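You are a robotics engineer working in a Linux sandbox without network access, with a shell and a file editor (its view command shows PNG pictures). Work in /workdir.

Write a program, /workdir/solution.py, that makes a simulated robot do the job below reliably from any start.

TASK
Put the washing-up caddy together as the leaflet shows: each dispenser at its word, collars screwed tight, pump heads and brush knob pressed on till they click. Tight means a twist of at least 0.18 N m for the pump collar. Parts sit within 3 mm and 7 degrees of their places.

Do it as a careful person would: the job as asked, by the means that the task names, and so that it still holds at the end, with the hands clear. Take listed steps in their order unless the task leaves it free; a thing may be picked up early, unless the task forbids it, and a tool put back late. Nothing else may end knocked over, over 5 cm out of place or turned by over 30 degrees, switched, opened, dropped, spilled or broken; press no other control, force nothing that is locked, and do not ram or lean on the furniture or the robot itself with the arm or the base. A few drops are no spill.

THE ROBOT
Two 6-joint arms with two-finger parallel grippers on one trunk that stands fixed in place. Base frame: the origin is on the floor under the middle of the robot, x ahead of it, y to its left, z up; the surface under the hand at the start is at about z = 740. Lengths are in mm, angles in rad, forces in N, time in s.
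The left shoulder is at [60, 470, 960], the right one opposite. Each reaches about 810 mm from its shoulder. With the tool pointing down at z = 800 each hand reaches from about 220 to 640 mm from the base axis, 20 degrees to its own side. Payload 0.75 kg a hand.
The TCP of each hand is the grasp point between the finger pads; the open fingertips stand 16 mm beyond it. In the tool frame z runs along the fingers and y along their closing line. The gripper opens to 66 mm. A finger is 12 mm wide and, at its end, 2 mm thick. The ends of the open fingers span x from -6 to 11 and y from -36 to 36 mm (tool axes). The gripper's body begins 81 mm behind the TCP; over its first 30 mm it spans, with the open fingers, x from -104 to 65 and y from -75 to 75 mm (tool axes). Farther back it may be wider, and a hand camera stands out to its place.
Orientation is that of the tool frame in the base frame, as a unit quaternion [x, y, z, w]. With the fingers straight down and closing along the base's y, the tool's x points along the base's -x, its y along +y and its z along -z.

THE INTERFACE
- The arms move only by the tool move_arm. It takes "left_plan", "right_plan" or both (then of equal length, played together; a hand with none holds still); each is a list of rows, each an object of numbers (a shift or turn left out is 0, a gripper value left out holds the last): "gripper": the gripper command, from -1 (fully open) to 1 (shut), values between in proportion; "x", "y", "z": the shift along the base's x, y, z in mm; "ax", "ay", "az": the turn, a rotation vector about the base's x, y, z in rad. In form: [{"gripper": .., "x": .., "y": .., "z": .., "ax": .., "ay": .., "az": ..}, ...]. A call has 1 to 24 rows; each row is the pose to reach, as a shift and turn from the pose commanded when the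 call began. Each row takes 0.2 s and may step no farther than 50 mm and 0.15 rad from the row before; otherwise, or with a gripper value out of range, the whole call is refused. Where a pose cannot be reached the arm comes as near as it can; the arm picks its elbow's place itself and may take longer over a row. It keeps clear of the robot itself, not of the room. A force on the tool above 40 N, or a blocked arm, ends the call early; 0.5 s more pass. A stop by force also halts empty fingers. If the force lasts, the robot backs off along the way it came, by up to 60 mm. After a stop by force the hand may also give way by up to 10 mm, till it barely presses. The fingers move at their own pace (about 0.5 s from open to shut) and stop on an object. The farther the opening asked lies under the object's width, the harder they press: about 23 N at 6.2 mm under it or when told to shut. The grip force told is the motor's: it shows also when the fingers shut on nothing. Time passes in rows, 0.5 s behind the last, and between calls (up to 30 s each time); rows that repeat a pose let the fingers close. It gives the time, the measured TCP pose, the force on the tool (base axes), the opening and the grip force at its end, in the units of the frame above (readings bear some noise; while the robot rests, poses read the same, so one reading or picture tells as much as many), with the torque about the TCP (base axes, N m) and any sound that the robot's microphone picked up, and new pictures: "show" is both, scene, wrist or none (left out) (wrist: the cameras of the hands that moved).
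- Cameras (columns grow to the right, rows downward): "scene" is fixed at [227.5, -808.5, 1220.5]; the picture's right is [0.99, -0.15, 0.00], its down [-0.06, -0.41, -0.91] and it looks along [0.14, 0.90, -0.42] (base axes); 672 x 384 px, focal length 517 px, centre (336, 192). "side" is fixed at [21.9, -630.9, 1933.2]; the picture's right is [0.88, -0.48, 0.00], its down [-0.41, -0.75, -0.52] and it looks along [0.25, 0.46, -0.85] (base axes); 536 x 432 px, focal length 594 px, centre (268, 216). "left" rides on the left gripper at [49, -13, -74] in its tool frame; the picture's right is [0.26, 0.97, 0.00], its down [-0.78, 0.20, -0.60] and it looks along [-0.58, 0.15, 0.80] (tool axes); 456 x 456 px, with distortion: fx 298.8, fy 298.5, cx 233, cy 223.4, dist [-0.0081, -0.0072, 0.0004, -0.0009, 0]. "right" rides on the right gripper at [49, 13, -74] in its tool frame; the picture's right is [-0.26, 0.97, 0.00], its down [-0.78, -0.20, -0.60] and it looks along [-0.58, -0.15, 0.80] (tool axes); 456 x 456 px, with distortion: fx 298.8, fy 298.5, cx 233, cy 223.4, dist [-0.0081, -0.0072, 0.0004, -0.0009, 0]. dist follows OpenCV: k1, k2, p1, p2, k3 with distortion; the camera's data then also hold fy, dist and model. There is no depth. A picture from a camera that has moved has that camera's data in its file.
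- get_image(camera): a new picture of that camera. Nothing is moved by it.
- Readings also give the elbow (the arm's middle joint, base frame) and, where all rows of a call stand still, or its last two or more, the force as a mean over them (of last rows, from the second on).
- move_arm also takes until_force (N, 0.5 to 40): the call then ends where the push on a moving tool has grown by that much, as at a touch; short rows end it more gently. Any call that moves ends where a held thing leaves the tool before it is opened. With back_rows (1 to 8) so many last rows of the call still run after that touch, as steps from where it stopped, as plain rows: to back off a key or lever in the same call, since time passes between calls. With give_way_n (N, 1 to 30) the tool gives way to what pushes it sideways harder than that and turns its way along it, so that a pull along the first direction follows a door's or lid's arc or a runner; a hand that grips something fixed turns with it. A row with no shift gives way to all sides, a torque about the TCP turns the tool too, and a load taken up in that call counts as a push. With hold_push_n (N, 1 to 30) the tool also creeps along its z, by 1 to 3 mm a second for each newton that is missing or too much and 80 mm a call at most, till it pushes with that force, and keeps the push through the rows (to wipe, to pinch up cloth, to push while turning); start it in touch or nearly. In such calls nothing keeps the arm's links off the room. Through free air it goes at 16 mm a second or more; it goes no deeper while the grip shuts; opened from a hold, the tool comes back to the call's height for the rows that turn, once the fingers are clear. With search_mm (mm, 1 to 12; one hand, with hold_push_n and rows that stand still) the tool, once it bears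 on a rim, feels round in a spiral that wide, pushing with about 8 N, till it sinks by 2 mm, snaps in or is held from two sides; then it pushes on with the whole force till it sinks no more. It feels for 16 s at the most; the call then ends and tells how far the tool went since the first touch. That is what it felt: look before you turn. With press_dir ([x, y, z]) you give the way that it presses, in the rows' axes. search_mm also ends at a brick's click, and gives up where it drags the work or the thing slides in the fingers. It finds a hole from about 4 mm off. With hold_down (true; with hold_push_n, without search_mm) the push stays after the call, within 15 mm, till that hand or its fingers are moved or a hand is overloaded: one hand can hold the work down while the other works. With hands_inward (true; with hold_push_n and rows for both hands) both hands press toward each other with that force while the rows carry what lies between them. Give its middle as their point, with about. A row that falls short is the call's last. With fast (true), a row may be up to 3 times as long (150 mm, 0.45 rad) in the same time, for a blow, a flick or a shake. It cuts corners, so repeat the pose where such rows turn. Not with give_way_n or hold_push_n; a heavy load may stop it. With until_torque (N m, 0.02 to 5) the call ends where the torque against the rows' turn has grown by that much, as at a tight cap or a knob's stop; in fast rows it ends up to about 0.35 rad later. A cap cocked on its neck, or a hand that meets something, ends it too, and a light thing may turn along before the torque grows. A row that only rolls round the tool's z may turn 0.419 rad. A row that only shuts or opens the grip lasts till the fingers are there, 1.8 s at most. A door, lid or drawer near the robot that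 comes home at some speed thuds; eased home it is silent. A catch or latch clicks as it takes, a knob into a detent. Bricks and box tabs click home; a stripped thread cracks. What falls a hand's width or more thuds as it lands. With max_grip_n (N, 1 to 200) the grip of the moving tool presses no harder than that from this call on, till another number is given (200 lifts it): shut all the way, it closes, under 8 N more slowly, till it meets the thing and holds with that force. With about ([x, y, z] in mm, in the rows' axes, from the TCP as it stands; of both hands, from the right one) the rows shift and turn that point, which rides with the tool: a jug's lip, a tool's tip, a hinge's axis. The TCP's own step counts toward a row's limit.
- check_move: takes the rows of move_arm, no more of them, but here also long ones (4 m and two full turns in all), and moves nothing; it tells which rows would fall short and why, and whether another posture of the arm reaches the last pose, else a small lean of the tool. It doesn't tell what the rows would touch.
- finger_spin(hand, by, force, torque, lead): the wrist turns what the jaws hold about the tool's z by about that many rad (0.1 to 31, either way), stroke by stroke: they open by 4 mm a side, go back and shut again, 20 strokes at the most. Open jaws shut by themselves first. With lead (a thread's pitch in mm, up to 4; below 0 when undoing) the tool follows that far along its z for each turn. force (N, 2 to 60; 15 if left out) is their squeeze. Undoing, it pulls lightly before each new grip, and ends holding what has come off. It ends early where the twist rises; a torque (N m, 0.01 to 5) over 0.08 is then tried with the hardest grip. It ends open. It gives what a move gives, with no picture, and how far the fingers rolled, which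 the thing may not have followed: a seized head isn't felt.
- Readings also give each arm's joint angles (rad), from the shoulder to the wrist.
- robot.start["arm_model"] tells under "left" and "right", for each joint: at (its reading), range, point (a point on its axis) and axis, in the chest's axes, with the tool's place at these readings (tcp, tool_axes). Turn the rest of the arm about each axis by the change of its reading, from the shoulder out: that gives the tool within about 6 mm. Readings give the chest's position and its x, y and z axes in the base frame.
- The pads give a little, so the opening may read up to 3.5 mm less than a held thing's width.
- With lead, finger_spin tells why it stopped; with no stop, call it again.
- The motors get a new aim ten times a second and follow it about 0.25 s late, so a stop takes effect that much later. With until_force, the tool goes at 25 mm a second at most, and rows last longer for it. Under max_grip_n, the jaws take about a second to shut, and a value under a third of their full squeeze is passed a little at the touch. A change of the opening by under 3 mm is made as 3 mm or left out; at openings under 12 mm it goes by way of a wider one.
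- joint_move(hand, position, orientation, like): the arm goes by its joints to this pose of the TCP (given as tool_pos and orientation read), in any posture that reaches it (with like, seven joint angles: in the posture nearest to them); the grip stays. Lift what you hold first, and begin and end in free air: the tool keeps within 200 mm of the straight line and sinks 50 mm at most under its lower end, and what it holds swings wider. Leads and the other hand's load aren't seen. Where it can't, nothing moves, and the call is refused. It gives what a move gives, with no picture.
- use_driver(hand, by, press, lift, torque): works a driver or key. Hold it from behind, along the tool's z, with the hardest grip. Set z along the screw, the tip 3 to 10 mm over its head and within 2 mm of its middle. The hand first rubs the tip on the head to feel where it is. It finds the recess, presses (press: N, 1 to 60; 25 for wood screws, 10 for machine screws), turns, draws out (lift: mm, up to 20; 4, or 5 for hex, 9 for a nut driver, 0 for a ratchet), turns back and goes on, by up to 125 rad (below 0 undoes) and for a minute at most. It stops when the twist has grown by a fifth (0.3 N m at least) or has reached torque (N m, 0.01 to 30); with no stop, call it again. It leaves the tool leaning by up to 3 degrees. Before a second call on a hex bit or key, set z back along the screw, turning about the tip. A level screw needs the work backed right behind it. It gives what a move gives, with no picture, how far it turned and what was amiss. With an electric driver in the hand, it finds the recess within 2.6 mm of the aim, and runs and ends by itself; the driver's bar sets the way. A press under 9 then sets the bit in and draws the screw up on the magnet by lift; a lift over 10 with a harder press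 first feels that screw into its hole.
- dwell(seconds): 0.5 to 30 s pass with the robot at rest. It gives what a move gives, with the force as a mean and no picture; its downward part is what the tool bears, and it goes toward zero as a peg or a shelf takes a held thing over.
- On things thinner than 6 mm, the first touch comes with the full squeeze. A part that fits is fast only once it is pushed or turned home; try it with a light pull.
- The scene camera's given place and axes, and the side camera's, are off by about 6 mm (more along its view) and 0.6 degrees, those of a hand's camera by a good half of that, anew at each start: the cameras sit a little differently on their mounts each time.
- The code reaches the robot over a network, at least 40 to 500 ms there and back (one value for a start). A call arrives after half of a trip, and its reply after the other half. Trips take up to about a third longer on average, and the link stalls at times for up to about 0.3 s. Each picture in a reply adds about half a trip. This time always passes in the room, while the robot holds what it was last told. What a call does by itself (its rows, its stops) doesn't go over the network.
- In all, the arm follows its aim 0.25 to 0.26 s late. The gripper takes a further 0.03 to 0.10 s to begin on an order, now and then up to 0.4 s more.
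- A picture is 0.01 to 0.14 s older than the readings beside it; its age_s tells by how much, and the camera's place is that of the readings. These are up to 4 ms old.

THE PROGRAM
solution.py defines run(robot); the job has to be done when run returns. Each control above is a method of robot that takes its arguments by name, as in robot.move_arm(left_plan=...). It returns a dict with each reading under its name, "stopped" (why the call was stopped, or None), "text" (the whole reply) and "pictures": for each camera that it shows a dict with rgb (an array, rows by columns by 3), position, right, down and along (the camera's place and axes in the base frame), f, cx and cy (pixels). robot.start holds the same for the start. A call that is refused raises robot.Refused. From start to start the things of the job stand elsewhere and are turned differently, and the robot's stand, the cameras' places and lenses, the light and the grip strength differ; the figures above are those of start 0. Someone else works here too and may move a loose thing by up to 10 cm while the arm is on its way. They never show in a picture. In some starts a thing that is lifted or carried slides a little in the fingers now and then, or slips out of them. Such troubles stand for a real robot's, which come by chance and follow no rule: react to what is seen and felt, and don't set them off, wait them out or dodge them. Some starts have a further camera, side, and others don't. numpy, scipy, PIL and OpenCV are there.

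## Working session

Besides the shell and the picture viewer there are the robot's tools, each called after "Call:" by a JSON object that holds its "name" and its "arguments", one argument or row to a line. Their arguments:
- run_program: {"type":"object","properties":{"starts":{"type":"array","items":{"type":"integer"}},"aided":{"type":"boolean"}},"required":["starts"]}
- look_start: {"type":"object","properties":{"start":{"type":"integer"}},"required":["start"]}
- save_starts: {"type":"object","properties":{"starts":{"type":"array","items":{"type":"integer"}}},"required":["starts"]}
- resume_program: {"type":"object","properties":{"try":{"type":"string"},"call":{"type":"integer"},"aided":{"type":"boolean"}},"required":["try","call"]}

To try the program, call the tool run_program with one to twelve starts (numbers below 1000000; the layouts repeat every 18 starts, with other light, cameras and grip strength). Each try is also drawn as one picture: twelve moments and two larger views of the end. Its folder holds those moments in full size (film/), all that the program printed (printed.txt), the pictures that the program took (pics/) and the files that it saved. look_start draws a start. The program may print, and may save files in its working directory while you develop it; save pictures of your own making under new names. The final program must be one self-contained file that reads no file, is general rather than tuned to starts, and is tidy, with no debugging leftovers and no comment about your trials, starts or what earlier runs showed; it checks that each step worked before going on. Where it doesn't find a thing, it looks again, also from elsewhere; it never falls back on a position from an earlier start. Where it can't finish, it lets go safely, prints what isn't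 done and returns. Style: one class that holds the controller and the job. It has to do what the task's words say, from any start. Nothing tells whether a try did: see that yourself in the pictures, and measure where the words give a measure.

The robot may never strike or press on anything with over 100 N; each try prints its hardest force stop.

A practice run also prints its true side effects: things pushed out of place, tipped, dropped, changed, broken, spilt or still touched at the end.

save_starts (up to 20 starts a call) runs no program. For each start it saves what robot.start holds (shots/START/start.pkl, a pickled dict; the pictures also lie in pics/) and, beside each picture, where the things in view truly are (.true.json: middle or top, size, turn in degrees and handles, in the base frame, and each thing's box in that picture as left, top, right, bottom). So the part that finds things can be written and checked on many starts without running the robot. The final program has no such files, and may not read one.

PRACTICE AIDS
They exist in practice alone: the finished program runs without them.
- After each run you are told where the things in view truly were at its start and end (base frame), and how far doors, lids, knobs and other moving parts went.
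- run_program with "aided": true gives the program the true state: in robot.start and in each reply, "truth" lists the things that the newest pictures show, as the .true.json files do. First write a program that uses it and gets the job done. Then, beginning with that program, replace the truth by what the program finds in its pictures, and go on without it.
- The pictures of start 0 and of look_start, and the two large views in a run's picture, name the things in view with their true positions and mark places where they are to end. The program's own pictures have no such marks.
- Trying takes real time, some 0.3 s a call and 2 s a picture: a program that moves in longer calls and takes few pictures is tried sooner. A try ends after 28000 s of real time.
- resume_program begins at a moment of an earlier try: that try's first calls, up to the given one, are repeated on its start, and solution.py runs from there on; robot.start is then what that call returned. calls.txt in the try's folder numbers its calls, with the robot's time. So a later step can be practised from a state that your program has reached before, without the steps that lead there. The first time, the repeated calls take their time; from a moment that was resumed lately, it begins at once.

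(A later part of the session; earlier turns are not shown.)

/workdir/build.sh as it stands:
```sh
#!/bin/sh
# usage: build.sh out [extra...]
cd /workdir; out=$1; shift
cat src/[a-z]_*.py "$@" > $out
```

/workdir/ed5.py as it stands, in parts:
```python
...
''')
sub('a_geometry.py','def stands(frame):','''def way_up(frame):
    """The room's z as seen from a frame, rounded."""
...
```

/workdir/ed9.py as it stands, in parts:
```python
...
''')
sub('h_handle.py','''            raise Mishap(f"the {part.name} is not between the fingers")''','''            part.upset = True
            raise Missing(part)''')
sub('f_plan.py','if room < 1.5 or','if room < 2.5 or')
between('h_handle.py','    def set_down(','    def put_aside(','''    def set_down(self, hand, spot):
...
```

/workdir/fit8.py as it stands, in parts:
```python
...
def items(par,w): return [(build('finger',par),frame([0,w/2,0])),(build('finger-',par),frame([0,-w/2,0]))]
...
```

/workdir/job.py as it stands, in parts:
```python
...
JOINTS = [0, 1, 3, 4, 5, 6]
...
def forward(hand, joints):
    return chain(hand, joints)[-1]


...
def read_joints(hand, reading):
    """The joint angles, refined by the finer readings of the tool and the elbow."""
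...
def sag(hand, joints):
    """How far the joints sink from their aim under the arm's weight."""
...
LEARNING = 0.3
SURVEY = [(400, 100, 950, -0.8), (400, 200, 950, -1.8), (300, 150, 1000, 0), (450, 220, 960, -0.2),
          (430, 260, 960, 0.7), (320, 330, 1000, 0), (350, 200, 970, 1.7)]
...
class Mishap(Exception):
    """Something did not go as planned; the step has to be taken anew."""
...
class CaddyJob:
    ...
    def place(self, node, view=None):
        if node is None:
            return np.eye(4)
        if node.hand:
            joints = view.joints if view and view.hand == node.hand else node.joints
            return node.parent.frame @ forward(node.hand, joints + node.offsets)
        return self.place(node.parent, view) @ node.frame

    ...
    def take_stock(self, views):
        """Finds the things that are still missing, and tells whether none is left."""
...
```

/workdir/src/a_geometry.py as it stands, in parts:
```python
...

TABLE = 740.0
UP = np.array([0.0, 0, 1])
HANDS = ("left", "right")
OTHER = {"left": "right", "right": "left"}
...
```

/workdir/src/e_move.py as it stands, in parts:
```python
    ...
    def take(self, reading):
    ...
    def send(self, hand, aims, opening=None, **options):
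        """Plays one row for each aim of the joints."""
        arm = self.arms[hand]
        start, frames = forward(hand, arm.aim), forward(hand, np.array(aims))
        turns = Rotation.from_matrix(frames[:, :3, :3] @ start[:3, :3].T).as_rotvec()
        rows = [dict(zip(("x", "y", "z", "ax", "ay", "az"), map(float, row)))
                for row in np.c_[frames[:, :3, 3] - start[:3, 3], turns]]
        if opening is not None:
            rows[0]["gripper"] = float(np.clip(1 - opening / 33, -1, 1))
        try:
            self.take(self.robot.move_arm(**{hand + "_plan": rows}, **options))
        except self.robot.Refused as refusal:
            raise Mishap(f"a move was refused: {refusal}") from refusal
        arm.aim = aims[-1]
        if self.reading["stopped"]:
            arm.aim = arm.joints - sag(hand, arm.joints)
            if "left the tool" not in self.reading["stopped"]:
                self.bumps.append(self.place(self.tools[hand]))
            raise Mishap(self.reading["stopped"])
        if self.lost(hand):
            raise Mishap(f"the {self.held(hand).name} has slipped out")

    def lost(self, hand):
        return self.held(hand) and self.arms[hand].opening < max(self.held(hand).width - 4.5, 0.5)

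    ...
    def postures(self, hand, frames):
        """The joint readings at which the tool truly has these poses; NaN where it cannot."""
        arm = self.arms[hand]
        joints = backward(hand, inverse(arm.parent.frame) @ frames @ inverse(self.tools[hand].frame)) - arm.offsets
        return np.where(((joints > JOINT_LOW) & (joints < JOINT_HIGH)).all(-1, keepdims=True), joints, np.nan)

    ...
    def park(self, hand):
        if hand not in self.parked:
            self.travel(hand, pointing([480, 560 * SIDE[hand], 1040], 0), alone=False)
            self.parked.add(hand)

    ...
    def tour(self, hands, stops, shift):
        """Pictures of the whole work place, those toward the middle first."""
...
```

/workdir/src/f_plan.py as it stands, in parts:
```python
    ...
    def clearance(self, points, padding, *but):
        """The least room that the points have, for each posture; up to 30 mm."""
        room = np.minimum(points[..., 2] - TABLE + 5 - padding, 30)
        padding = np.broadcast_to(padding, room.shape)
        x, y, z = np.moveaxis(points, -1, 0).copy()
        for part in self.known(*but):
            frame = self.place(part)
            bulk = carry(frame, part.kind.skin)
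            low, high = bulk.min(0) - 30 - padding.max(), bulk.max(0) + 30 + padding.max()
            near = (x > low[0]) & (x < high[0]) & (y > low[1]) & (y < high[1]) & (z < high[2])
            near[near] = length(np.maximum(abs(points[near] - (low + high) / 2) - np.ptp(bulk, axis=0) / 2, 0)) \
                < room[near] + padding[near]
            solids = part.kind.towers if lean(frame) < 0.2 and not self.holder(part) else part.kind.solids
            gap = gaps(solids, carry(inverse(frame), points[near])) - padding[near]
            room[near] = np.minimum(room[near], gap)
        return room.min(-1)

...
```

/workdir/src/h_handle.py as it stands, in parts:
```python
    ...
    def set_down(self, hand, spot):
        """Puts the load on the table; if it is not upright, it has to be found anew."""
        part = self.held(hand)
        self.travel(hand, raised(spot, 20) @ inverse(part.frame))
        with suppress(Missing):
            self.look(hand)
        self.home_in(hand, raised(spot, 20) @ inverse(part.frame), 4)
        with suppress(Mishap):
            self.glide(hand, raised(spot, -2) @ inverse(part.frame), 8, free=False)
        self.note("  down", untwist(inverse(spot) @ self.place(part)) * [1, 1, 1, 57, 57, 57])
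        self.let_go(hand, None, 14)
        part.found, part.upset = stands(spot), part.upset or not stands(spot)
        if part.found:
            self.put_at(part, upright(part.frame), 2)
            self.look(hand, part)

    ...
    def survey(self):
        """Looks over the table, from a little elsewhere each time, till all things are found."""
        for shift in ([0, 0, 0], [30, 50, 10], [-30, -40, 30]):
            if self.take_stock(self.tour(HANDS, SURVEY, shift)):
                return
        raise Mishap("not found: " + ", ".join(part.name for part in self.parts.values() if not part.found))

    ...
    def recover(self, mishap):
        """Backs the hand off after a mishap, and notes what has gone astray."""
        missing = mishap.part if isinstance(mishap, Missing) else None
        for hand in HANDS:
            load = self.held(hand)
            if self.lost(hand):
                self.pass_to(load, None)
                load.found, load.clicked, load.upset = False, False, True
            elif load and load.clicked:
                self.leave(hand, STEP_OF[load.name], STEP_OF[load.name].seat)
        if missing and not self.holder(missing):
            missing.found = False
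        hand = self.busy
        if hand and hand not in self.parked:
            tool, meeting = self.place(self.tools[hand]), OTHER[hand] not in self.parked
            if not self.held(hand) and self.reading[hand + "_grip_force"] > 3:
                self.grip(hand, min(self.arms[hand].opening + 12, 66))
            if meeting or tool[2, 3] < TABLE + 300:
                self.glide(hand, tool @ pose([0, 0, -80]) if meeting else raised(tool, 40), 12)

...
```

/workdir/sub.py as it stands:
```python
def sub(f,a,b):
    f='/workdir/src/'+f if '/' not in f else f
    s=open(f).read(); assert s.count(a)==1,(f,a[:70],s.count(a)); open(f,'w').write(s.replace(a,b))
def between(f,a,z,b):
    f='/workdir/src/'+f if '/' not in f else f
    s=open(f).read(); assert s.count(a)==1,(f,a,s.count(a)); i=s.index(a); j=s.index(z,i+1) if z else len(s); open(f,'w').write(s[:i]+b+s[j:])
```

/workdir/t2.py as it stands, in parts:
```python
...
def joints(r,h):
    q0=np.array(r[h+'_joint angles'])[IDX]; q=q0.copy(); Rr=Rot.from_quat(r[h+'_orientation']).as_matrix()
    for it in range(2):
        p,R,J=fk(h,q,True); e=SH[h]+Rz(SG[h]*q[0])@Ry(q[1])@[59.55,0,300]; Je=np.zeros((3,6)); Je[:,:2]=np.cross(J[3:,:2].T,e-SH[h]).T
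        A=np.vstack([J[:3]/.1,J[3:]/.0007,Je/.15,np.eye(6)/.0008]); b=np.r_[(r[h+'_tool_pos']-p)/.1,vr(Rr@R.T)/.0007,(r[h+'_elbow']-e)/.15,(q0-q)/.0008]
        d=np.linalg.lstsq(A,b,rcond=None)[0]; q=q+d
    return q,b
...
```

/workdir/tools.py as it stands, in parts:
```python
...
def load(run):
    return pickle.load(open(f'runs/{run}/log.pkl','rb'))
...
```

```bash
cd /workdir; cat > t40.py <<'E'
from off import *
for run,i in (('028_start12',396),('030_start35',262),('033_start48',387),('030_start32',677),('032_start45',673)):
    L=tools.load(run); print(run)
    for k in range(i-2,i+4):
        r=L[k]; h=r.get('hand')
        if not h: print(k,'-',r['call'][0]); continue
        rows=r['call'][1][h+'_plan']
        print(k,h,len(rows),np.array([rows[-1][c] for c in ('x','y','z','ax','ay','az')]),'q',np.array(r[h+'_joint angles'])[JOINTS].round(2),'aim-q',((r['aim']-np.array(r[h+'_joint angles'])[JOINTS])*1000).round(),r[h+'_grip_width'],r['clock'],[v[:70] for kk,v in r.items() if 'out of reach' in kk])
E
export OMP_NUM_THREADS=1 OPENBLAS_NUM_THREADS=1; python t40.py; grep -n -B6 -A4 "snap 38[0-9]" runs/033_start48/log.txt | cut -c1-150 | tail -30
```

```text
028_start12
394 right 3 [-0.13 -0.02 -0.13  0.    0.   -0.1 ] q [ 0.72  0.74  1.12  0.2   0.95 -0.57] aim-q [  3. -24.  -9.  -8.  -0.  36.] 30.7 751.6 []
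395 right 4 [ -1.71  -1.41 -15.78  -0.02   0.02  -0.1 ] q [ 0.74  0.74  1.13  0.16  0.93 -0.45] aim-q [ 2. -3. -2. -8. -2. 51.] 30.7 753.1 []
396 right 1 [0. 0. 0. 0. 0. 0.] q [ 0.74  0.74  1.13  0.16  0.93 -0.46] aim-q [ 2. -3. -2. -8.  0. 53.] 41.7 754.9 ["row 1 (row 1: the arm can't take that pose from this posture; short by"]
397 right 7 [ 3.74  2.22 48.24  0.03 -0.04  0.04] q [ 0.74  0.7   1.14  0.16  0.94 -0.5 ] aim-q [ -1. -21. -56. -11.  45.  56.] 41.7 757.1 []
398 right 1 [0. 0. 0. 0. 0. 0.] q [ 0.74  0.7   1.14  0.16  0.94 -0.5 ] aim-q [ -0. -26. -45.  -8.  36.  47.] 41.7 758.1 []
399 right 4 [-3.07 -1.96 56.37  0.   -0.02  0.03] q [ 0.74  0.64  1.05  0.16  1.07 -0.5 ] aim-q [ -1. -25. -45.  -8.  36.  41.] 41.7 760.1 []
030_start35
260 left 3 [-0.93 -1.94 -0.05 -0.   -0.   -0.11] q [0.56 0.57 1.39 0.02 1.21 1.09] aim-q [  5.  -5.   9.  -5. -15. -38.] 30.4 487.2 []
261 left 4 [ 0.12 -0.29 -0.02 -0.   -0.   -0.1 ] q [0.56 0.57 1.39 0.02 1.21 1.  ] aim-q [  5.  -4.   8.  -5. -15. -50.] 30.4 488.7 []
262 left 1 [0. 0. 0. 0. 0. 0.] q [0.56 0.57 1.39 0.02 1.21 1.  ] aim-q [  5.  -4.   8.  -3. -13. -46.] 41.5 490.0 ["row 1 (row 1: the arm can't take that pose from this posture; short by"]
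263 left 6 [ 5.23 -1.43 44.67 -0.02 -0.03  0.05] q [0.56 0.53 1.36 0.03 1.26 1.05] aim-q [ -1. -25. -22.  -5.  16. -47.] 41.5 491.9 []
264 left 1 [0. 0. 0. 0. 0. 0.] q [0.56 0.53 1.36 0.03 1.26 1.05] aim-q [ -1. -27. -17.  -3.  10. -38.] 41.5 492.7 []
265 left 4 [-0.85 -0.31 41.55 -0.01 -0.01  0.04] q [0.56 0.49 1.3  0.03 1.36 1.09] aim-q [ -1. -28. -18.  -3.   7. -36.] 41.5 494.9 []
033_start48
385 right 4 [-0.14  0.02 -0.08  0.    0.   -0.1 ] q [ 0.74  0.74  1.13  0.16  0.93 -0.44] aim-q [  2. -26.  -5.  -8.   2.  39.] 30.8 796.5 []
386 right 4 [ -1.69  -1.4  -15.77  -0.02   0.02  -0.1 ] q [ 0.74  0.73  1.14  0.12  0.91 -0.32] aim-q [  5.  -3.  -1. -11.   4.  54.] 30.8 798.2 []
387 right 1 [0. 0. 0. 0. 0. 0.] q [ 0.75  0.73  1.14  0.12  0.9  -0.32] aim-q [ 3. -3. -3. -9. 11. 50.] 41.7 800.2 ["row 1 (row 1: the arm can't take that pose from this posture; short by"]
388 right 7 [ 4.99  3.88 49.04  0.03 -0.05  0.04] q [ 0.75  0.68  1.17  0.13  0.9  -0.36] aim-q [  0. -17. -70. -16.  62.  55.] 41.7 802.5 []
389 right 1 [0. 0. 0. 0. 0. 0.] q [ 0.75  0.68  1.17  0.13  0.9  -0.36] aim-q [  0. -20. -61. -12.  51.  46.] 41.7 803.5 []
390 right 4 [-3.67 -2.34 54.39  0.01 -0.02  0.03] q [ 0.74  0.62  1.09  0.13  1.01 -0.38] aim-q [  1. -23. -58. -12.  49.  47.] 41.7 805.6 []
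030_start32
675 left 1 [0. 0. 0. 0. 0. 0.] q [ 0.72  0.99  0.32 -0.01  1.7  -0.73] aim-q [  1. -57. 119.  -8. -67.  -1.] 66.1 1129.6 []
676 left 8 [ 0.09 -1.07 62.98 -0.09 -0.09  0.  ] q [ 0.72  0.93  0.23 -0.    1.73 -0.73] aim-q [  -0. -104.  209.  -10. -117.    1.] 66.1 1134.2 []
677 left 4 [-0.77 -0.71 46.77 -0.07 -0.08 -0.01] q [ 0.72  0.92  0.22  0.    1.73 -0.73] aim-q [  -1. -168.  228.   -4. -149.   -5.] 66.1 1135.2 ['row 2 (row 2: the arm is stretched; short by 22.0 mm and 0.035 rad)']
678 left 15 [-37.84 486.82  -8.18   0.02   0.36   1.41] q [ 0.71  0.95  0.23  0.    1.73 -0.73] aim-q [-927. -731. 1097.  -25. -143.  486.] 66.1 1136.0 ['row 1 (row 1: the arm is stretched; short by 7.0 mm and 0.035 rad)']
679 right 3 [ 1.19 -0.53  3.42 -0.   -0.    0.  ] q [-0.23  0.25  1.3   0.06  1.58 -0.23] aim-q [ -0. -18.  -2.   1. -10.   1.] 40.6 1137.2 []
680 right 3 [-1.5   1.49 -3.09 -0.    0.   -0.  ] q [-0.23  0.25  1.32  0.06  1.57 -0.23] aim-q [  3. -22.   0.  -2.  -8.   6.] 40.6 1138.4 []
032_start45
671 left 7 [-0.49 -0.99 47.81 -0.07 -0.05 -0.  ] q [ 0.98  0.98  0.33 -0.07  1.6   1.4 ] aim-q [ -0. -88. 113.   2. -68.   0.] 66.1 1200.9 []
672 left 5 [-0.89  0.14 95.75 -0.16 -0.11 -0.01] q [ 0.98  0.89  0.23 -0.07  1.6   1.4 ] aim-q [   1. -121.  177.    1.  -96.    3.] 66.1 1202.6 []
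673 left 17 [ 73.37 597.17 -19.27   0.47   0.18  -0.37] q [ 0.98  0.89  0.21 -0.07  1.61  1.4 ] aim-q [-1173.  -685.  1133.    22.  -101. -1554.] 66.1 1203.3 ['row 1 (row 1: the arm is stretched; short by 11.0 mm and 0.0 rad)']
433-  stroke 10 906 -0.05 31.0 [  0.42  -0.12 -10.9 ]
434-  stroke 10 911 0.05 31.0 [  0.42  -0.12 -10.94]
435-  stroke 10 917 0.11 30.9 [  0.42  -0.12 -10.98]
436-  stroke 10 923 0.17 30.8 [  0.42  -0.12 -11.01]
437-  stroke 10 929 0.23 30.8 [  0.42  -0.12 -11.01]
438-  stroke 10 934 0.35 30.8 [  0.42  -0.12 -11.01]
439: snap 389 right
440-  see base [0.81] [188, 34, 19] [-0.01  0.32 -0.1  -0.06  0.05 -0.2 ]
441-  see HANDS dispenser [0.84] [49] [ 0.15  0.19  0.14 -0.01  0.23 -0.38]
442-  see second pump [0.78] [80] [-0.64  0.21 -0.17 -0.24 -0.35  0.01]
443-  see second collar [0.78] [123] [ 0.01 -0.07 -0.21  0.29 -0.11 -0.01]Traceback (most recent call last):
  File "/workdir/t40.py", line 5, in <module>
    r=L[k]; h=r.get('hand')
      ~^^^
IndexError: list index out of range
```

```bash
cd /workdir; cat > t40.py <<'E'
from off import *
for run,a,b in (('030_start32',655,679),('032_start45',660,674)):
    L=tools.load(run); print(run)
    for k in range(a,b):
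        r=L[k]; h=r.get('hand')
        if h!='left': continue
        rows=r['call'][1][h+'_plan']; q=read_joints(h,r)
        print(k,len(rows),np.array([rows[-1][c] for c in ('x','y','z')]).round(),'q',q.round(2),'aim-q+sag',((r['aim']-q+sag(h,q))*1000).round(),(forward(h,r['aim']+sag(h,q))-forward(h,q))[:3,3].round(1),r[h+'_grip_width'], r['follow'][1][2].round(2) if 'follow' in r else '')
E
export OMP_NUM_THREADS=1 OPENBLAS_NUM_THREADS=1; python t40.py; grep -n LEARNING src/*.py | head -3; cat src/g_look.py
```

```text
030_start32
667 15 [ -29. -425.  -97.] q [ 0.72  0.59  1.08 -0.03  1.5  -0.02] aim-q+sag [ -1.  -2.  26.   3. -24.  -6.] [-1.   0.8 -6.7] 66.1 1.1
668 1 [0. 0. 0.] q [ 0.72  0.59  1.08 -0.03  1.51 -0.02] aim-q+sag [ -1.   3.  20.   4. -19.  -5.] [-0.8  0.6 -7.5] 66.1 
669 3 [ 2. -1. 19.] q [ 0.72  0.59  1.05 -0.03  1.53 -0.02] aim-q+sag [  0. -15.  18.   5. -19.  -2.] [-1.  -0.8  2.1] 66.1 1.08
670 8 [ 67. -59.  -8.] q [ 0.72  0.98  0.32 -0.02  1.7   0.67] aim-q+sag [ -0. -38. 111.   3. -66.   3.] [ -1.    0.6 -11.2] 66.1 0.44
671 1 [0. 0. 0.] q [ 0.72  0.98  0.32 -0.02  1.7   0.67] aim-q+sag [ -0. -30. 104.   2. -58.   2.] [ -1.5   1.2 -14. ] 66.1 
672 9 [ 13. -13.  -1.] q [ 0.72  0.98  0.34 -0.02  1.59 -0.02] aim-q+sag [  0. -18.  82.  -1. -45.  -7.] [ -1.2   1.2 -14.5] 66.1 0.43
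673 1 [0. 0. 0.] q [ 0.72  0.98  0.34 -0.02  1.59 -0.02] aim-q+sag [  0.  -9.  73.  -0. -36.  -5.] [ -1.9   1.4 -17.3] 66.1 
674 9 [-13.  13.  -2.] q [ 0.72  0.99  0.31 -0.01  1.7  -0.73] aim-q+sag [  2. -40. 133. -11. -73.  -1.] [ -1.4   2.4 -16.1] 66.1 0.44
675 1 [0. 0. 0.] q [ 0.72  0.99  0.32 -0.01  1.7  -0.73] aim-q+sag [  1. -31. 122.  -8. -62.  -1.] [ -2.1   2.8 -18.4] 66.1 
676 8 [ 0. -1. 63.] q [ 0.72  0.93  0.23 -0.    1.73 -0.73] aim-q+sag [   1.  -80.  212.  -10. -113.    0.] [ -0.5   2.4 -16.7] 66.1 0.44
677 4 [-1. -1. 47.] q [ 0.71  0.92  0.22  0.    1.73 -0.73] aim-q+sag [   0. -144.  231.   -4. -144.   -5.] [-0.7  1.3 17. ] 66.1 0.44
678 15 [-38. 487.  -8.] q [ 0.71  0.95  0.23  0.    1.73 -0.73] aim-q+sag [-927. -705. 1101.  -25. -137.  485.] [-40.2 488.9  29.2] 66.1 1.33
032_start45
660 19 [  53. -477.  -64.] q [ 0.7   0.96  0.37 -0.06  1.58 -1.28] aim-q+sag [ -1. -37.  57.  -0. -28.   5.] [-1.1  1.6  4.4] 66.1 0.44
661 1 [0. 0. 0.] q [ 0.7   0.95  0.38 -0.06  1.58 -1.28] aim-q+sag [ -1. -27.  39.   0. -16.   4.] [-1.1  1.6  4.1] 66.1 
662 3 [ 0. -0. 14.] q [ 0.7   0.94  0.36 -0.06  1.58 -1.28] aim-q+sag [ -0. -45.  70.  -1. -35.   1.] [-1.7  1.7  5.6] 66.1 0.43
663 9 [-72.   2.  -6.] q [ 0.78  0.77  0.67 -0.06  1.64 -0.4 ] aim-q+sag [ -3. -15.  32.   8. -14.  -4.] [-1.9  1.9 -1.3] 66.1 0.7
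664 1 [0. 0. 0.] q [ 0.78  0.77  0.67 -0.07  1.64 -0.4 ] aim-q+sag [ -2. -12.  23.   7.  -9.  -2.] [-1.6  1.3 -0.7] 66.1 
665 7 [-105.   63.  -77.] q [ 0.85  0.32  1.63 -0.07  1.13  0.08] aim-q+sag [ -9.  24.  13.  12. -10. -15.] [ -1.    3.6 -14. ] 66.1 1.64
666 1 [0. 0. 0.] q [ 0.85  0.32  1.63 -0.07  1.12  0.08] aim-q+sag [ -6.  19.  11.   9.  -6. -10.] [ -1.3   3.2 -11.6] 66.1 
667 6 [  53. -112.    3.] q [ 0.9   0.75  0.91 -0.07  1.43  0.53] aim-q+sag [ 0. 19. -1. 10. -8.  4.] [ -1.4  -1.9 -10.7] 66.1 0.9
668 1 [0. 0. 0.] q [ 0.9   0.75  0.91 -0.07  1.43  0.53] aim-q+sag [ 1. 17.  2.  7. -6.  3.] [ -1.5  -0.9 -10.3] 66.1 
669 9 [ -1. -73.  19.] q [ 0.98  1.05  0.34 -0.06  1.59  1.4 ] aim-q+sag [ -0. -52. 100.   3. -54.   2.] [-1.6  1.3  0.7] 66.1 0.43
670 1 [0. 0. 0.] q [ 0.98  1.05  0.34 -0.06  1.59  1.4 ] aim-q+sag [  0. -42.  89.   2. -44.   1.] [-2.  2. -2.] 66.1 
671 7 [-0. -1. 48.] q [ 0.98  0.98  0.33 -0.07  1.6   1.4 ] aim-q+sag [  1. -62. 116.   3. -63.  -1.] [-2.1  1.3  2. ] 66.1 0.44
672 5 [-1.  0. 96.] q [ 0.98  0.89  0.23 -0.07  1.6   1.4 ] aim-q+sag [  1. -96. 180.   1. -91.   3.] [-2.9  2.3  2.5] 66.1 0.42
673 17 [ 73. 597. -19.] q [ 0.98  0.89  0.21 -0.07  1.61  1.4 ] aim-q+sag [-1173.  -661.  1135.    22.   -97. -1555.] [ 70.3 600.9 -19.5] 66.1 1.35
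src/d_sense.py:4:LEARNING = 0.3
src/e_move.py:63:            arm.aim = arm.aim + LEARNING * np.clip(arm.joints - postures[-1], -0.03, 0.03)

    # ------------------------------------------------------------ looking closely

    def stir(self, part, amount):
        """Allows for a part having shifted by about so many mm, in the ways that are open to it."""
        radius = max(part.kind.shape.radius, 30)
        swing = 0 if part.kind.turns == ROUND else 1 / radius
        if self.fallen(part):
            self.loosen(part, amount * np.array([1, 1, 0.1, 0, 0, 1 / radius]), pose(-part.frame[:3, 3]) @ part.frame)
        elif part.parent is None:
            self.loosen(part, amount * np.array([1, 1, 0.02, 0, 0, swing]))
        elif part.parent in self.tools.values():
            self.loosen(part, amount * np.array([1, 0.3, 1, 0.008, 0.025, 0.015]), pose(-PAD) @ part.frame)
        elif part.clicked:
            self.loosen(part, amount * np.array([0, 0, 0, 0, 0, swing]))
        elif part.rest is not None:
            self.fade(part, part.rest, self.play_of(part) * np.clip(amount ** 2, 1, 4), np.exp(-amount))
        else:
            self.loosen(part, amount * np.array([1, 1, 1, 0.3 / radius, 0.3 / radius, swing]))

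    def riders(self, part):
        """What rests on a part, and what rests on that."""
        return [other for other in self.known(part) if part in self.lineage(other) and other.rest is not None]

    def swivel(self, view, part, motions):
        """Turns a part by that one of some large motions which a view bears out best, if by any."""
        def turn(motion):
            part.frame = part.frame @ motion
            self.loosen(part, np.r_[0.5, 0.5, 0.5, 0.05 * abs(unit(untwist(motion)[3:]))])

        merits = []
        for motion in [np.eye(4), *motions]:
            with self.supposing():
                turn(motion)
                self.loosen(part, np.r_[0, 0, 0, 0.05 * abs(unit(untwist(motions[0])[3:]))] * (not merits))
                fit = self.match(view, part)
            merits.append(((fit.quality - 0.3) * fit.count if fit else 0) - 7 * bool(merits))
        if np.argmax(merits):
            turn(motions[np.argmax(merits) - 1])

    def recognise(self, view, part, riders=(), amounts=(0.2, 2, 6), least=0.35):
        """Takes in a part that may have shifted with its riders; tells whether it was seen, None if out of sight."""
        if part.kind is KINDS["head"]:
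            self.swivel(view, part, spin(2, np.array([-0.75, -0.5, -0.25, 0.25, 0.5, 0.75])))
        screens, trials = self.screens(view), []
        family = [node for node in self.parts.values()
                  if node in (part, *riders) or node.clicked and node.parent is part]
        family.sort(key=lambda node: -len(trace(view, *self.sighted(view, [node])[0], screens).local))
        for amount in amounts:
            with self.supposing():
                self.stir(part, amount)
                fits = [self.register(view, node, least if node is part else 0.5) for node in family]
                fits = [fit for fit in fits if fit and fit.count]
                if fits:
                    quality = np.average([fit.quality for fit in fits], weights=[fit.count + 1 for fit in fits])
                    trials.append((quality - 0.04 * len(trials), quality, self.belief(), fits))
                    if quality > 0.6:
                        break
        if not trials:
            return None
        _, quality, belief, fits = max(trials, key=lambda trial: trial[0])
        self.note("  see", part.name, np.array([t[1] for t in trials]), [fit.count for fit in fits], fits[0].motion * [1, 1, 1, 57, 57, 57])
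        if quality > least:
            self.adopt(belief)
            return True
        return False if sum(fit.count for fit in fits) > 22 else None

    def look(self, hand, part=None):
        """Takes a picture to place the hand's load anew, and a part with all that it stands on."""
        view, load, lineage = self.snap(hand), self.held(hand), self.lineage(part)
        others = [other for other in self.known(self.parts["leaflet"], *lineage)
                  if other.parent is None or other.rest is not None]
        riders = [other for other in others if self.lineage(other)[0] in lineage]
        for other in others:
            self.stir(other, 0.2)
        if load and self.recognise(view, load) is False:
            grip = pose(-PAD) @ load.frame
            self.swivel(view, load, inverse(grip) @ spin(1, np.linspace(-1.5, 1.5, 16)) @ grip)
            if not self.recognise(view, load):
                raise Missing(load)
        seen = [self.recognise(view, node, riders if node is lineage[0] else ()) for node in lineage]
        if seen and seen[-1] is False:
            raise Missing(lineage[0] if seen[0] is False else part)
        for other in others:
            if other not in riders:
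                self.register(view, other, 0.5)

    def free_hand(self, place):
        """The nearer of the empty hands."""
        return min(HANDS, key=lambda hand: length(place - SHOULDER[hand]) + 1000 * bool(self.held(hand)))

    def circle(self, place):
        """Pictures of a place from several sides."""
        hand, views = self.free_hand(place), []
        reach = complex(*(place - SHOULDER[hand])[:2])
        for back, turn in ((90, -1.2), (90, -0.4), (200, 0), (90, 0.4), (90, 1.2)):
            spot = reach * (1 - back / abs(reach) * np.exp(1j * turn))
            spot *= np.clip(abs(spot), 230, 610) / abs(spot)
            for height in range(170, 400, 30):
                frame = pointing([*SHOULDER[hand][:2] + [spot.real, spot.imag], TABLE + height], np.angle(reach - spot))
                if self.clearance(*self.hand_points(hand, self.posture(hand, frame), 66)) > 25:
                    break
            self.travel(hand, frame, 66)
            views.append(self.snap(hand))
        self.review(views, self.known())
        return views

    def attitudes(self, kind, rest):
        """The turns in which a part can lie in one of its rests; without one, some in which it can lean."""
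        if rest is None:
            rests = kind.rests[self.random.integers(len(kind.rests), size=500 if kind.turns == ROUND else 900)]
            spins = rests[:, 0] + self.random.uniform(-0.8, 0.8, len(rests)) * (kind.turns < ROUND)
            tips = np.arccos(self.random.uniform(-1 * (kind is not KINDS["bar"]), 1, len(rests)))
            return spin(2, self.random.uniform(-np.pi, np.pi, len(rests))) @ spin(1, tips) @ spin(2, spins)
        turns = kind.turns if np.sin(rest[1]) < 0.01 else 1
        count = 1 if turns == ROUND else int(1.4 * kind.shape.radius / turns)
        return spin(2, np.arange(count) * 2 * np.pi / turns / count) @ spin(1, rest[1]) @ spin(2, rest[0])

    def guesses(self, part, views, place):
        """Poses round a place that best explain the edges in the views: for each rest, and leaning on something."""
        kind, shape, bulk = part.kind, part.kind.shape, skin(part.kind.solids, 7)
        heights = relief(np.concatenate([carry(self.place(other), other.kind.shape.quads)
                                         for other in self.known() if not self.holder(other)]))
        cells = np.mgrid[-129:130:3, -129:130:3].reshape(2, -1).T
        cells = cells[length(cells) < 130] + place[:2]
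        floor = np.c_[cells, np.full(len(cells), TABLE + 15)]
        sights = [(view, self.place(self.cameras[view.hand], view)) for view in views]
        sights = sorted(sights, key=lambda sight: -coverage(*sight, floor))[:5]
        edges = sum(pick_up(cv2.GaussianBlur(length(edge_field(view, 0)), (0, 0), shape.radius / 2),
                            project(view, carry(inverse(camera), floor))[None], cv2.BORDER_CONSTANT)[0]
                    for view, camera in sights)
        cells = cells[edges >= np.median(edges)]
        promise = np.zeros(len(cells))
        for rest in [*kind.rests, None][:None if kind.widths else 1]:
            if rest is None:
                propped = landings(cv2.dilate(heights, np.ones((9, 9))), ring(shape.radius - 8, 0), cells) > TABLE + 3
                cells = cells[np.argsort(-promise * propped)[:np.clip(propped.sum(), 1, 900)]]
            guesses = []
            for attitude in self.attitudes(kind, rest) @ pose(-shape.middle):
                middles = np.c_[cells, landings(heights, carry(attitude, bulk), cells)]
                anchor = np.r_[place[:2], np.median(middles[:, 2])]
                scores = sum(votes(*sight, shape, pose(anchor) @ attitude, middles - anchor) for sight in sights)
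                promise = promise if rest is None else np.maximum(promise, scores)
                for _ in range(3):
                    guesses.append((scores.max(), pose(middles[scores.argmax()]) @ attitude))
                    scores[length(middles - middles[scores.argmax()]) < 20] = -np.inf
            guesses = [frame for _, frame in sorted(guesses, key=lambda guess: -guess[0])]
            yield distinct(guesses, kind, 14 if rest is None else 7)

    def find_near(self, part, views, place, thorough=True):
        """The best trial of the ways in which a part may have come to rest round a place."""
        views = [unexplained(view, self.screens(view)) for view in views]
        seats = [self.place(self.parts[step.host]) @ raised(step.seat, 3) @ turn
                 for step in (STEP_OF.get(part.name), HOLES.get(part.name)) if step and part.upset
                 for turn in NOTCHES[:ROUND // part.kind.turns:2]]
        trials = [self.judge(part, seat, views, 4) for seat in seats if length(seat[:2, 3] - place[:2]) < 130]
        bonus, least = (1.15, 0.6) if part.upset else (2, 0.33)
        bars = [least] + [1] * (len(part.kind.rests) - 2) + [0.6 * thorough, 0]
        for frames, enough in zip(self.guesses(part, views, place), bars):
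            trials += [self.judge(part, frame, views, 3) for frame in frames]
            best = max(trials, key=lambda trial: trial.merit * (bonus if lean(trial.frame) < 0.1 else 1))
            if best.score >= enough:
                break
        self.note("  trials", part.name, [(round(float(t.score), 2), int(t.merit), int(57.3 * lean(t.frame))) for t in sorted(trials, key=lambda t: -t.merit)[:5]], best.middle)
        return best

    def leads(self, part, place):
        """Where to look for a part: where it was, and then wherever a tour of the table hints at it."""
        yield place
        for _ in range(2):
            hands = [hand for hand in HANDS if not self.held(hand)]
            views = self.tour(hands, FRINGE + SURVEY, self.random.uniform(-20, 20, 3))
            trials = []
            for tile in TILES[np.argsort(length(TILES - place[:2]))]:
                trials.append(self.find_near(part, views, tile, False))
                if trials[-1].score > 0.42:
                    yield trials.pop().middle
            for trial in sorted(trials, key=lambda trial: -trial.score)[:3]:
                yield trial.middle
            part.upset = True

    def search(self, part):
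        """Finds a part anew, however it may lie."""
        step, was = STEP_OF.get(part.name), self.place(part)
        for place in self.leads(part, carry(was, part.kind.shape.middle)):
            views = self.circle(place)
            if part.parent and sum(bool(self.recognise(view, part, (), (6,), 0.45)) for view in views) > 1:
                part.found = True
                return
            trial = self.find_near(part, views, place)
            if length((trial.middle - place)[:2]) > 35:
                views = self.circle(trial.middle)
                trial = self.find_near(part, views, trial.middle)
            if self.accept(part, [trial], views, 2):
                break
        else:
            raise Gone(f"the {part.name} is nowhere to be seen")
        if step:
            was = self.place(self.parts[step.host]) @ step.seat
        if lean(part.frame) < 0.2:
            turn = heading(was) - heading(part.frame)
            self.put_at(part, part.frame @ spin(2, turn - wrap(turn, 2 * np.pi / part.kind.turns)), 2)
            if step and length(part.frame[:3, 3] - was[:3, 3]) < 12:
                self.pass_to(part, self.parts[step.host])
```

```bash
cd /workdir; cp -r src src_old_h; cat > ed10.py <<'E'
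from sub import *
between('e_move.py','''        try:
            self.take(self.robot.move_arm(''','''        if self.lost(hand):
            raise''','''        try:
            self.take(self.robot.move_arm(**{hand + "_plan": rows}, **options))
            short = next((why for key, why in self.reading.items() if "out of reach" in key), None)
            trouble = self.reading["stopped"] or len(rows) > 1 and short
        except self.robot.Refused as refusal:
            trouble = short = f"a move was refused: {refusal}"
        arm.aim = arm.joints - sag(hand, arm.joints) if trouble or short else aims[-1]
        if trouble:
            if "left the tool" not in trouble and "stretched" not in trouble:
                self.bumps.append(self.place(self.tools[hand]))
            raise Mishap(trouble)
''')
sub('e_move.py','''        """Plays one row for each aim of the joints."""''','''        """Plays one row for each aim of the joints. Where a move ends early, the aim is reckoned anew from there."""''')
sub('e_move.py','''            arm.aim = arm.aim + LEARNING * np.clip(arm.joints - postures[-1], -0.03, 0.03)
''','''            error = arm.joints - postures[-1]
            arm.aim = arm.aim + LEARNING * error / max(1, abs(error).max() / 0.05)
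''')
sub('a_geometry.py','''TABLE = 740.0
''','''TABLE = 740.0
DECK_FRONT, DECK_TOP = 178.0, 840.0
''')
sub('f_plan.py','''        room = np.minimum(points[..., 2] - TABLE + 5 - padding, 30)
        padding = np.broadcast_to(padding, room.shape)
        x, y, z = np.moveaxis(points, -1, 0).copy()
''','''        x, y, z = np.moveaxis(points, -1, 0).copy()
        room = np.minimum(np.minimum(z - TABLE + 5, np.maximum(x - DECK_FRONT, z - DECK_TOP)) - padding, 30)
        padding = np.broadcast_to(padding, room.shape)
''')
sub('f_plan.py','''        """The least room that the points have, for each posture; up to 30 mm."""''','''        """The least room that points have from the table, the robot's deck and the parts, by posture; up to 30 mm."""''')
sub('h_handle.py','''            if self.take_stock(self.tour(HANDS, SURVEY, shift)):
                return
''','''            with suppress(Mishap):
                if self.take_stock(self.tour(HANDS, SURVEY, shift)):
                    return
''')
sub('h_handle.py','''            with suppress(Mishap):
                self.park(hand)
''','''            for _ in range(2):
                with suppress(Mishap):
                    self.park(hand)
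''')
E
python ed10.py; cat sub.py; sed -n 12,42p src/e_move.py; cat t6.py; cat x4.py xc.py x7.py
```

```text
def sub(f,a,b):
    f='/workdir/src/'+f if '/' not in f else f
    s=open(f).read(); assert s.count(a)==1,(f,a[:70],s.count(a)); open(f,'w').write(s.replace(a,b))
def between(f,a,z,b):
    f='/workdir/src/'+f if '/' not in f else f
    s=open(f).read(); assert s.count(a)==1,(f,a,s.count(a)); i=s.index(a); j=s.index(z,i+1) if z else len(s); open(f,'w').write(s[:i]+b+s[j:])
            arm.joints, arm.opening = joints, reading[hand + "_grip_width"]

    def send(self, hand, aims, opening=None, **options):
        """Plays one row for each aim of the joints. Where a move ends early, the aim is reckoned anew from there."""
        arm = self.arms[hand]
        start, frames = forward(hand, arm.aim), forward(hand, np.array(aims))
        turns = Rotation.from_matrix(frames[:, :3, :3] @ start[:3, :3].T).as_rotvec()
        rows = [dict(zip(("x", "y", "z", "ax", "ay", "az"), map(float, row)))
                for row in np.c_[frames[:, :3, 3] - start[:3, 3], turns]]
        if opening is not None:
            rows[0]["gripper"] = float(np.clip(1 - opening / 33, -1, 1))
        try:
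            self.take(self.robot.move_arm(**{hand + "_plan": rows}, **options))
            short = next((why for key, why in self.reading.items() if "out of reach" in key), None)
            trouble = self.reading["stopped"] or len(rows) > 1 and short
        except self.robot.Refused as refusal:
            trouble = short = f"a move was refused: {refusal}"
        arm.aim = arm.joints - sag(hand, arm.joints) if trouble or short else aims[-1]
        if trouble:
            if "left the tool" not in trouble and "stretched" not in trouble:
                self.bumps.append(self.place(self.tools[hand]))
            raise Mishap(trouble)
        if self.lost(hand):
            raise Mishap(f"the {self.held(hand).name} has slipped out")

    def lost(self, hand):
        return self.held(hand) and self.arms[hand].opening < max(self.held(hand).width - 4.5, 0.5)

    def play(self, hand, aims, pace, opening=None):
        """Runs through aims of the joints at so many mm a row, easing in and out."""
        aims = np.array([self.arms[hand].aim, *aims])
from off import *
from multiprocessing import Pool
def d(P):
    t=np.degrees(np.arctan2(-P.grasp[2,0],-P.grasp[2,2])); sk=np.degrees(wrap(azimuth_of(P.meet)-azimuth_of(P.grasp)))
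    return f'{P.hand[0]}{t:.0f}'+(f's{sk:.0f}' if abs(sk)>1 else '')+('R' if abs(P.meet[2,1])>.1 else '')
def one(s):
    J=ideal(s); t0=time.time(); out=f'{s:2d} tidy:'
    for n in J.parts:
        if not J.parts[n].found: J.put_at(J.parts[n],pose([700,-600,740]),1); out+=' ('+n+'?)'
    for n in ('first pump','second pump'): J.parts[n].parent=J.add_node(np.eye(4)) if n=='first pump' else J.parts['first pump'].parent
    for _ in range(5):
        st,sh=J.in_the_way()
        if not st: break
        p=J.parts[st.part]
        try:
            P=J.plan(st,True,sh); p.frame=P.spot; out+=f' {p.name}:{d(P)}({P.cost:.1f})'
        except Mishap: out+=' '+p.name+' FAIL'; break
    out+=f' {time.time()-t0:.0f}s\n   '
    for st in STEPS:
        p=J.parts[st.part]; n=p.name
        try:
            P=J.plan(st); out+=f' {n.split()[-1][:3]}:{d(P)}'
            if P.relay: out+='='+d(J.plan_meeting(p,P,J.seat_costs(st)))
            if P.spot is not None:
                p.frame=P.spot; Q=J.plan(st); out+=f'>{d(Q)}'+('!' if Q.spot is not None else '')
            out+=f'({P.cost:.1f})'
        except Mishap: out+=' '+n+' FAIL'
        J.lodge(p,J.parts[st.host],st.seat); J.done.add(n)
        if st.finish=='screw':
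            try: P=J.plan_strokes(p); out+=f'[{d(P)}/{np.degrees(P.sweep):.0f}]'
            except Mishap: out+='[FAIL]'
    return out+f' {time.time()-t0:.0f}s'
for o in Pool(2).imap(one,eval(sys.argv[1]) if sys.argv[1:] else range(18)): print(o,flush=True)

def experiment(J):
    try:
        if not RESUME:
            J.survey(); J.checkpoint('survey')
        if not J.done:
            J.persist(J.make_room); J.checkpoint('room')
        for step in STEPS:
            if step.part not in J.done:
                J.persist(J.advance, step); J.checkpoint(step.part)
        J.persist(J.inspect); J.checkpoint('inspect')
    except Mishap as m:
        print('Gave up:', m); log('GAVE UP', m)
    J.withdraw()
    J.report()


class DevJob(DevJob):
    armed = None
    def screw(self, step):
        pass
    def insert(self, hand, step, seat):
        if step.part in self.memo['drop'] and step is STEP_OF[step.part]:
            self.memo['drop'].remove(step.part)
            rnd = np.random.default_rng(self.memo['seed'] + len(self.memo['drop']))
            # count the rows of the way first
            rows, keep, aim = [], self.belief(), self.arms[hand].aim
            self.park(OTHER[hand]); keep = self.belief()
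            def fake(h, aims, opening=None, **o):
                rows.extend(aims); a = self.arms[h]; a.aim = aims[-1]; a.joints = aims[-1] + sag(h, aims[-1])
            self.send = fake
            try: self.travel(hand, self.over(step, seat, step.mouths[0][0] + 30))
            finally: del self.send; self.adopt(keep)
            k = int(rnd.integers(2, len(rows) - 1))
            for chunk in np.array_split(np.array(rows[:k]), k // 22 + 1): self.send(hand, chunk)
            log('DROP', step.part, self.place(self.parts[step.part])[:3, 3], 'row', k, 'of', len(rows))
            try:
                self.send(hand, rows[k:k + 4], self.held(hand).width + 4)
            finally:
                self.grip(hand, 0)
        return CaddyJob.insert(self, hand, step, seat)
    def search(self, part):
        self.checkpoint('search ' + part.name)
        CaddyJob.search(self, part)
        f = self.place(part)
        T = [t for r in self.robot.calls[-8:] for t in r.get('truth') or [] if length(t['centre'] - carry(f, part.kind.shape.middle)) < 30]
        log('FOUND', part.name, carry(f, part.kind.shape.middle), 'lean', round(np.degrees(lean(f))), 'parent', part.parent and getattr(part.parent, 'name', 'tool'), {(t['name'], *t['centre'], t['tilt']) for t in T})
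def experiment(J):
    if not RESUME:
        seed = int(abs(J.reading['left_tool_pos'][0] * 10 + J.reading['right_tool_pos'][1] * 1000))
        J.memo = dict(seed=seed, drop=['DISH dispenser', 'HANDS dispenser', 'pumice', 'soap', 'dish', 'brush'] + ['grid'] * (seed % 3 == 0))
        J.survey(); J.checkpoint('survey')
        J.persist(J.make_room); J.checkpoint('room')
    for step in STEPS:
        if step.part not in J.done and step.host in J.done | {'base'}:
            try:
                J.persist(J.advance, step); J.checkpoint(step.part)
            except Mishap as m:
                print('Gave up:', m); log('GAVE UP', m)
                J.withdraw()
                p = J.parts[step.part]
                if not p.found: J.put_at(p, pose([900, 900, TABLE]), 1)
    J.withdraw(); J.report()
```

```bash
cd /workdir; export OMP_NUM_THREADS=1 OPENBLAS_NUM_THREADS=1; time python t6.py > v/plan_new.txt; sed -i 's/^DECK_FRONT, DECK_TOP = 178.0, 840.0/DECK_FRONT, DECK_TOP = -178.0, 840.0/' src/a_geometry.py; python t6.py > v/plan_old.txt; sed -i 's/^DECK_FRONT, DECK_TOP = -178.0, 840.0/DECK_FRONT, DECK_TOP = 178.0, 840.0/' src/a_geometry.py; grep -n DECK_FRONT src/*.py; diff <(sed 's/ [0-9]*s$//' v/plan_old.txt) <(sed 's/ [0-9]*s$//' v/plan_new.txt) | cut -c1-330
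```

```text
src/a_geometry.py:18:DECK_FRONT, DECK_TOP = 178.0, 840.0
src/f_plan.py:24:        room = np.minimum(np.minimum(z - TABLE + 5, np.maximum(x - DECK_FRONT, z - DECK_TOP)) - padding, 30)
14c14
<     dis:l10(0.3) dis:l25(0.8) pum:r35(1.4) pum:r25(0.7) col:l15(1.1)[l20/120] col:r15(1.2)[r20/90] hea:l30(2.1) hea:r-20(1.4) gri:l60>r10(6.8) pum:l0>r-30(5.1) soa:l40>r5(7.4) dis:r20(3.8) bru:r0(1.1) kno:r5(0.4)
---
>     dis:l10(0.3) dis:l25(0.8) pum:r35(1.4) pum:r25(0.7) col:l15(1.1)[l20/120] col:r15(1.2)[r20/90] hea:l30(2.1) hea:r-20(1.4) gri:l60>r10(6.9) pum:l5>r-30(5.2) soa:l40>r5(7.5) dis:r20(3.8) bru:r0(1.1) kno:r5(0.4)
19c19
<  9 tidy: HANDS dispenser:l25(2.3) knob:l40R(7.7)
---
>  9 tidy: HANDS dispenser:l25(2.3) knob:l40R(7.8)
24,25c24,25
<     dis:l20(0.5) dis:r15(0.4) pum:r35(1.4) pum:r25(0.7) col:l20(1.4)[l25/90] col:r15(1.3)[r25/120] hea:r-30(2.0) hea:r15(1.2) gri:l20>r10(2.9) pum:l10>r-30(5.4) soa:r30s-30R(8.0) dis:r0(1.4) bru:r0(1.0) kno:r20(0.8)
< 12 tidy: knob:r55(7.4)
---
>     dis:l20(0.5) dis:r15(0.4) pum:r35(1.4) pum:r25(0.7) col:l20(1.4)[l25/90] col:r15(1.3)[r25/120] hea:r-30(2.0) hea:r15(1.2) gri:l20>r10(2.9) pum:l10>r-30(5.5) soa:r30s-30R(8.0) dis:r0(1.4) bru:r0(1.0) kno:r20(0.8)
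> 12 tidy: knob:r55(7.5)
28c28
<     dis:l5(0.2) dis:l20(0.5) pum:r50(3.0) pum:r40(1.8) col:l5(0.9)[l0/150] col:l20(1.4)[l20/90] hea:l5(1.9) hea:r0>l20(3.0) gri:l-5>r50(4.6) pum:l35(4.7) soa:r-15(3.0) dis:r5(1.7) bru:r5(1.4) kno:r10(0.2)
---
>     dis:l5(0.2) dis:l20(0.5) pum:r50(3.0) pum:r40(1.8) col:l5(0.9)[l0/150] col:l20(1.4)[l20/90] hea:l5(1.9) hea:r0>l20(3.0) gri:l-5>r50(4.7) pum:l35(4.7) soa:r-15(3.0) dis:r5(1.7) bru:r5(1.4) kno:r10(0.2)
real	2m38.284s
user	4m57.441s
sys	0m1.102s
```

```bash
cd /workdir; cat res.py; python res.py x7.py 034_start5:143; head -5 runs/034_start5/calls.txt; sed -n 143,146p runs/034_start5/calls.txt | cut -c1-150
```

```text
# usage: python res.py extra.py RUN:CALL ...  -> solution.py that resumes at any of these
import sys,os,pickle,zlib,base64,glob
out={}
for a in sys.argv[2:]:
    run,call=a.split(':')
    f=[p for d in('ck','st') for p in glob.glob(f'runs/{run}/{d}/{call}.pkl')][0]
    s=run.split('start')[1]
    first=next(L for L in (pickle.load(open(p,'rb'))[0] for p in sorted(glob.glob(f'runs/*_start{s}/log.pkl'),reverse=True)) if L['clock']<0.5)
    first={k:v for k,v in first.items() if k!='truth'}
    first['pictures']={c:{k:v for k,v in p.items() if k!='rgb'} for c,p in first['pictures'].items()}
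    clock=[r for r in pickle.load(open(f'runs/{run}/log.pkl','rb')) if r['n']==int(call)][0]['clock']
    out[round(clock,1)]=(base64.b64encode(open(f,'rb').read()),base64.b64encode(zlib.compress(pickle.dumps(first))))
open('_resume.py','w').write(f"RESUME = {out!r}\n")
os.system(f'./build.sh solution.py dev.py _resume.py xc.py {sys.argv[1]}')
1 1.3 s move_arm
2 4.8 s move_arm
3 7.6 s move_arm
4 8.6 s move_arm
5 11.7 s move_arm
143 427.7 s move_arm
144 429.4 s move_arm
145 430.6 s move_arm
146 432.2 s move_arm
```

Call:
{"name": "resume_program", "arguments": {
  "try": "034_start5",
  "call": 143,
  "aided": true
}}

```text
start 5: the program ran to its end; ended at 3539 s after 1019 calls; force stops 3, the hardest at 40 N; side effects: none; picture: runs/035_start5/film.png
truly, at the start (base frame, mm): caddy base middle [429.0, -59.0, 760.0], turned 83.0 degrees; dish soap dispenser middle [361.0, 150.0, 794.0], turned -79.0 degrees; soap pump middle [421.0, -263.0, 819.0], turned -112.0 degrees; hand soap dispenser middle [549.0, 149.0, 794.0], turned 152.0 degrees; soap pump middle [477.0, -286.0, 819.0], turned -112.0 degrees; drain grid middle [432.0, 311.0, 768.0], turned -35.0 degrees; pumice block middle [592.0, 240.0, 767.0], turned 150.0 degrees; laundry soap bar middle [560.0, -91.0, 767.0], turned -26.0 degrees; brush dish middle [284.0, -318.0, 752.0], turned 44.0 degrees; brush head middle [371.0, -368.0, 764.0], turned 12.0 degrees; pump collar middle [301.0, 70.0, 748.0], turned 10.0 degrees; pump head middle [297.0, -86.0, 750.0], turned 107.0 degrees; pump collar middle [296.0, 13.0, 748.0], turned -100.0 degrees; pump head middle [297.0, -174.0, 750.0], turned 60.0 degrees; brush knob middle [549.0, -205.0, 756.0], turned -176.0 degrees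; pump block middle [449.0, -274.0, 776.0], turned -112.0 degrees
truly, at the end (base frame, mm): caddy base middle [429.0, -59.0, 760.0], turned 83.0 degrees; dish soap dispenser middle [230.0, 106.0, 765.0], turned -100.0 degrees; soap pump middle [421.0, -263.0, 819.0], turned -112.0 degrees; hand soap dispenser middle [337.0, 17.0, 779.0], turned -28.0 degrees; soap pump middle [477.0, -286.0, 819.0], turned -112.0 degrees; drain grid middle [433.0, -26.0, 778.0], turned -97.0 degrees; pumice block middle [627.0, 82.0, 752.0], turned 178.0 degrees; laundry soap bar middle [435.0, -7.0, 783.0], turned -97.0 degrees; brush dish middle [441.0, 45.0, 762.0], turned 35.0 degrees; brush head middle [441.0, 45.0, 779.0], turned 70.0 degrees; pump collar middle [297.0, 66.0, 748.0], turned 8.0 degrees; pump head middle [297.0, -86.0, 750.0], turned 107.0 degrees; pump collar middle [281.0, 15.0, 748.0], turned -107.0 degrees; pump head middle [297.0, -173.0, 748.0], turned 64.0 degrees; brush knob middle [441.0, 45.0, 807.0], turned -77.0 degrees; filter spout middle [496.0, 426.0, 812.0], turned -90.0 degrees
Gave up: the DISH dispenser is out of the hands' reach
Gave up: the HANDS dispenser is nowhere to be seen
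Gave up: the pumice is out of the hands' reach
Not in place: DISH dispenser, HANDS dispenser, first pump, second pump, first collar, second collar, first head, second head, pumice
```

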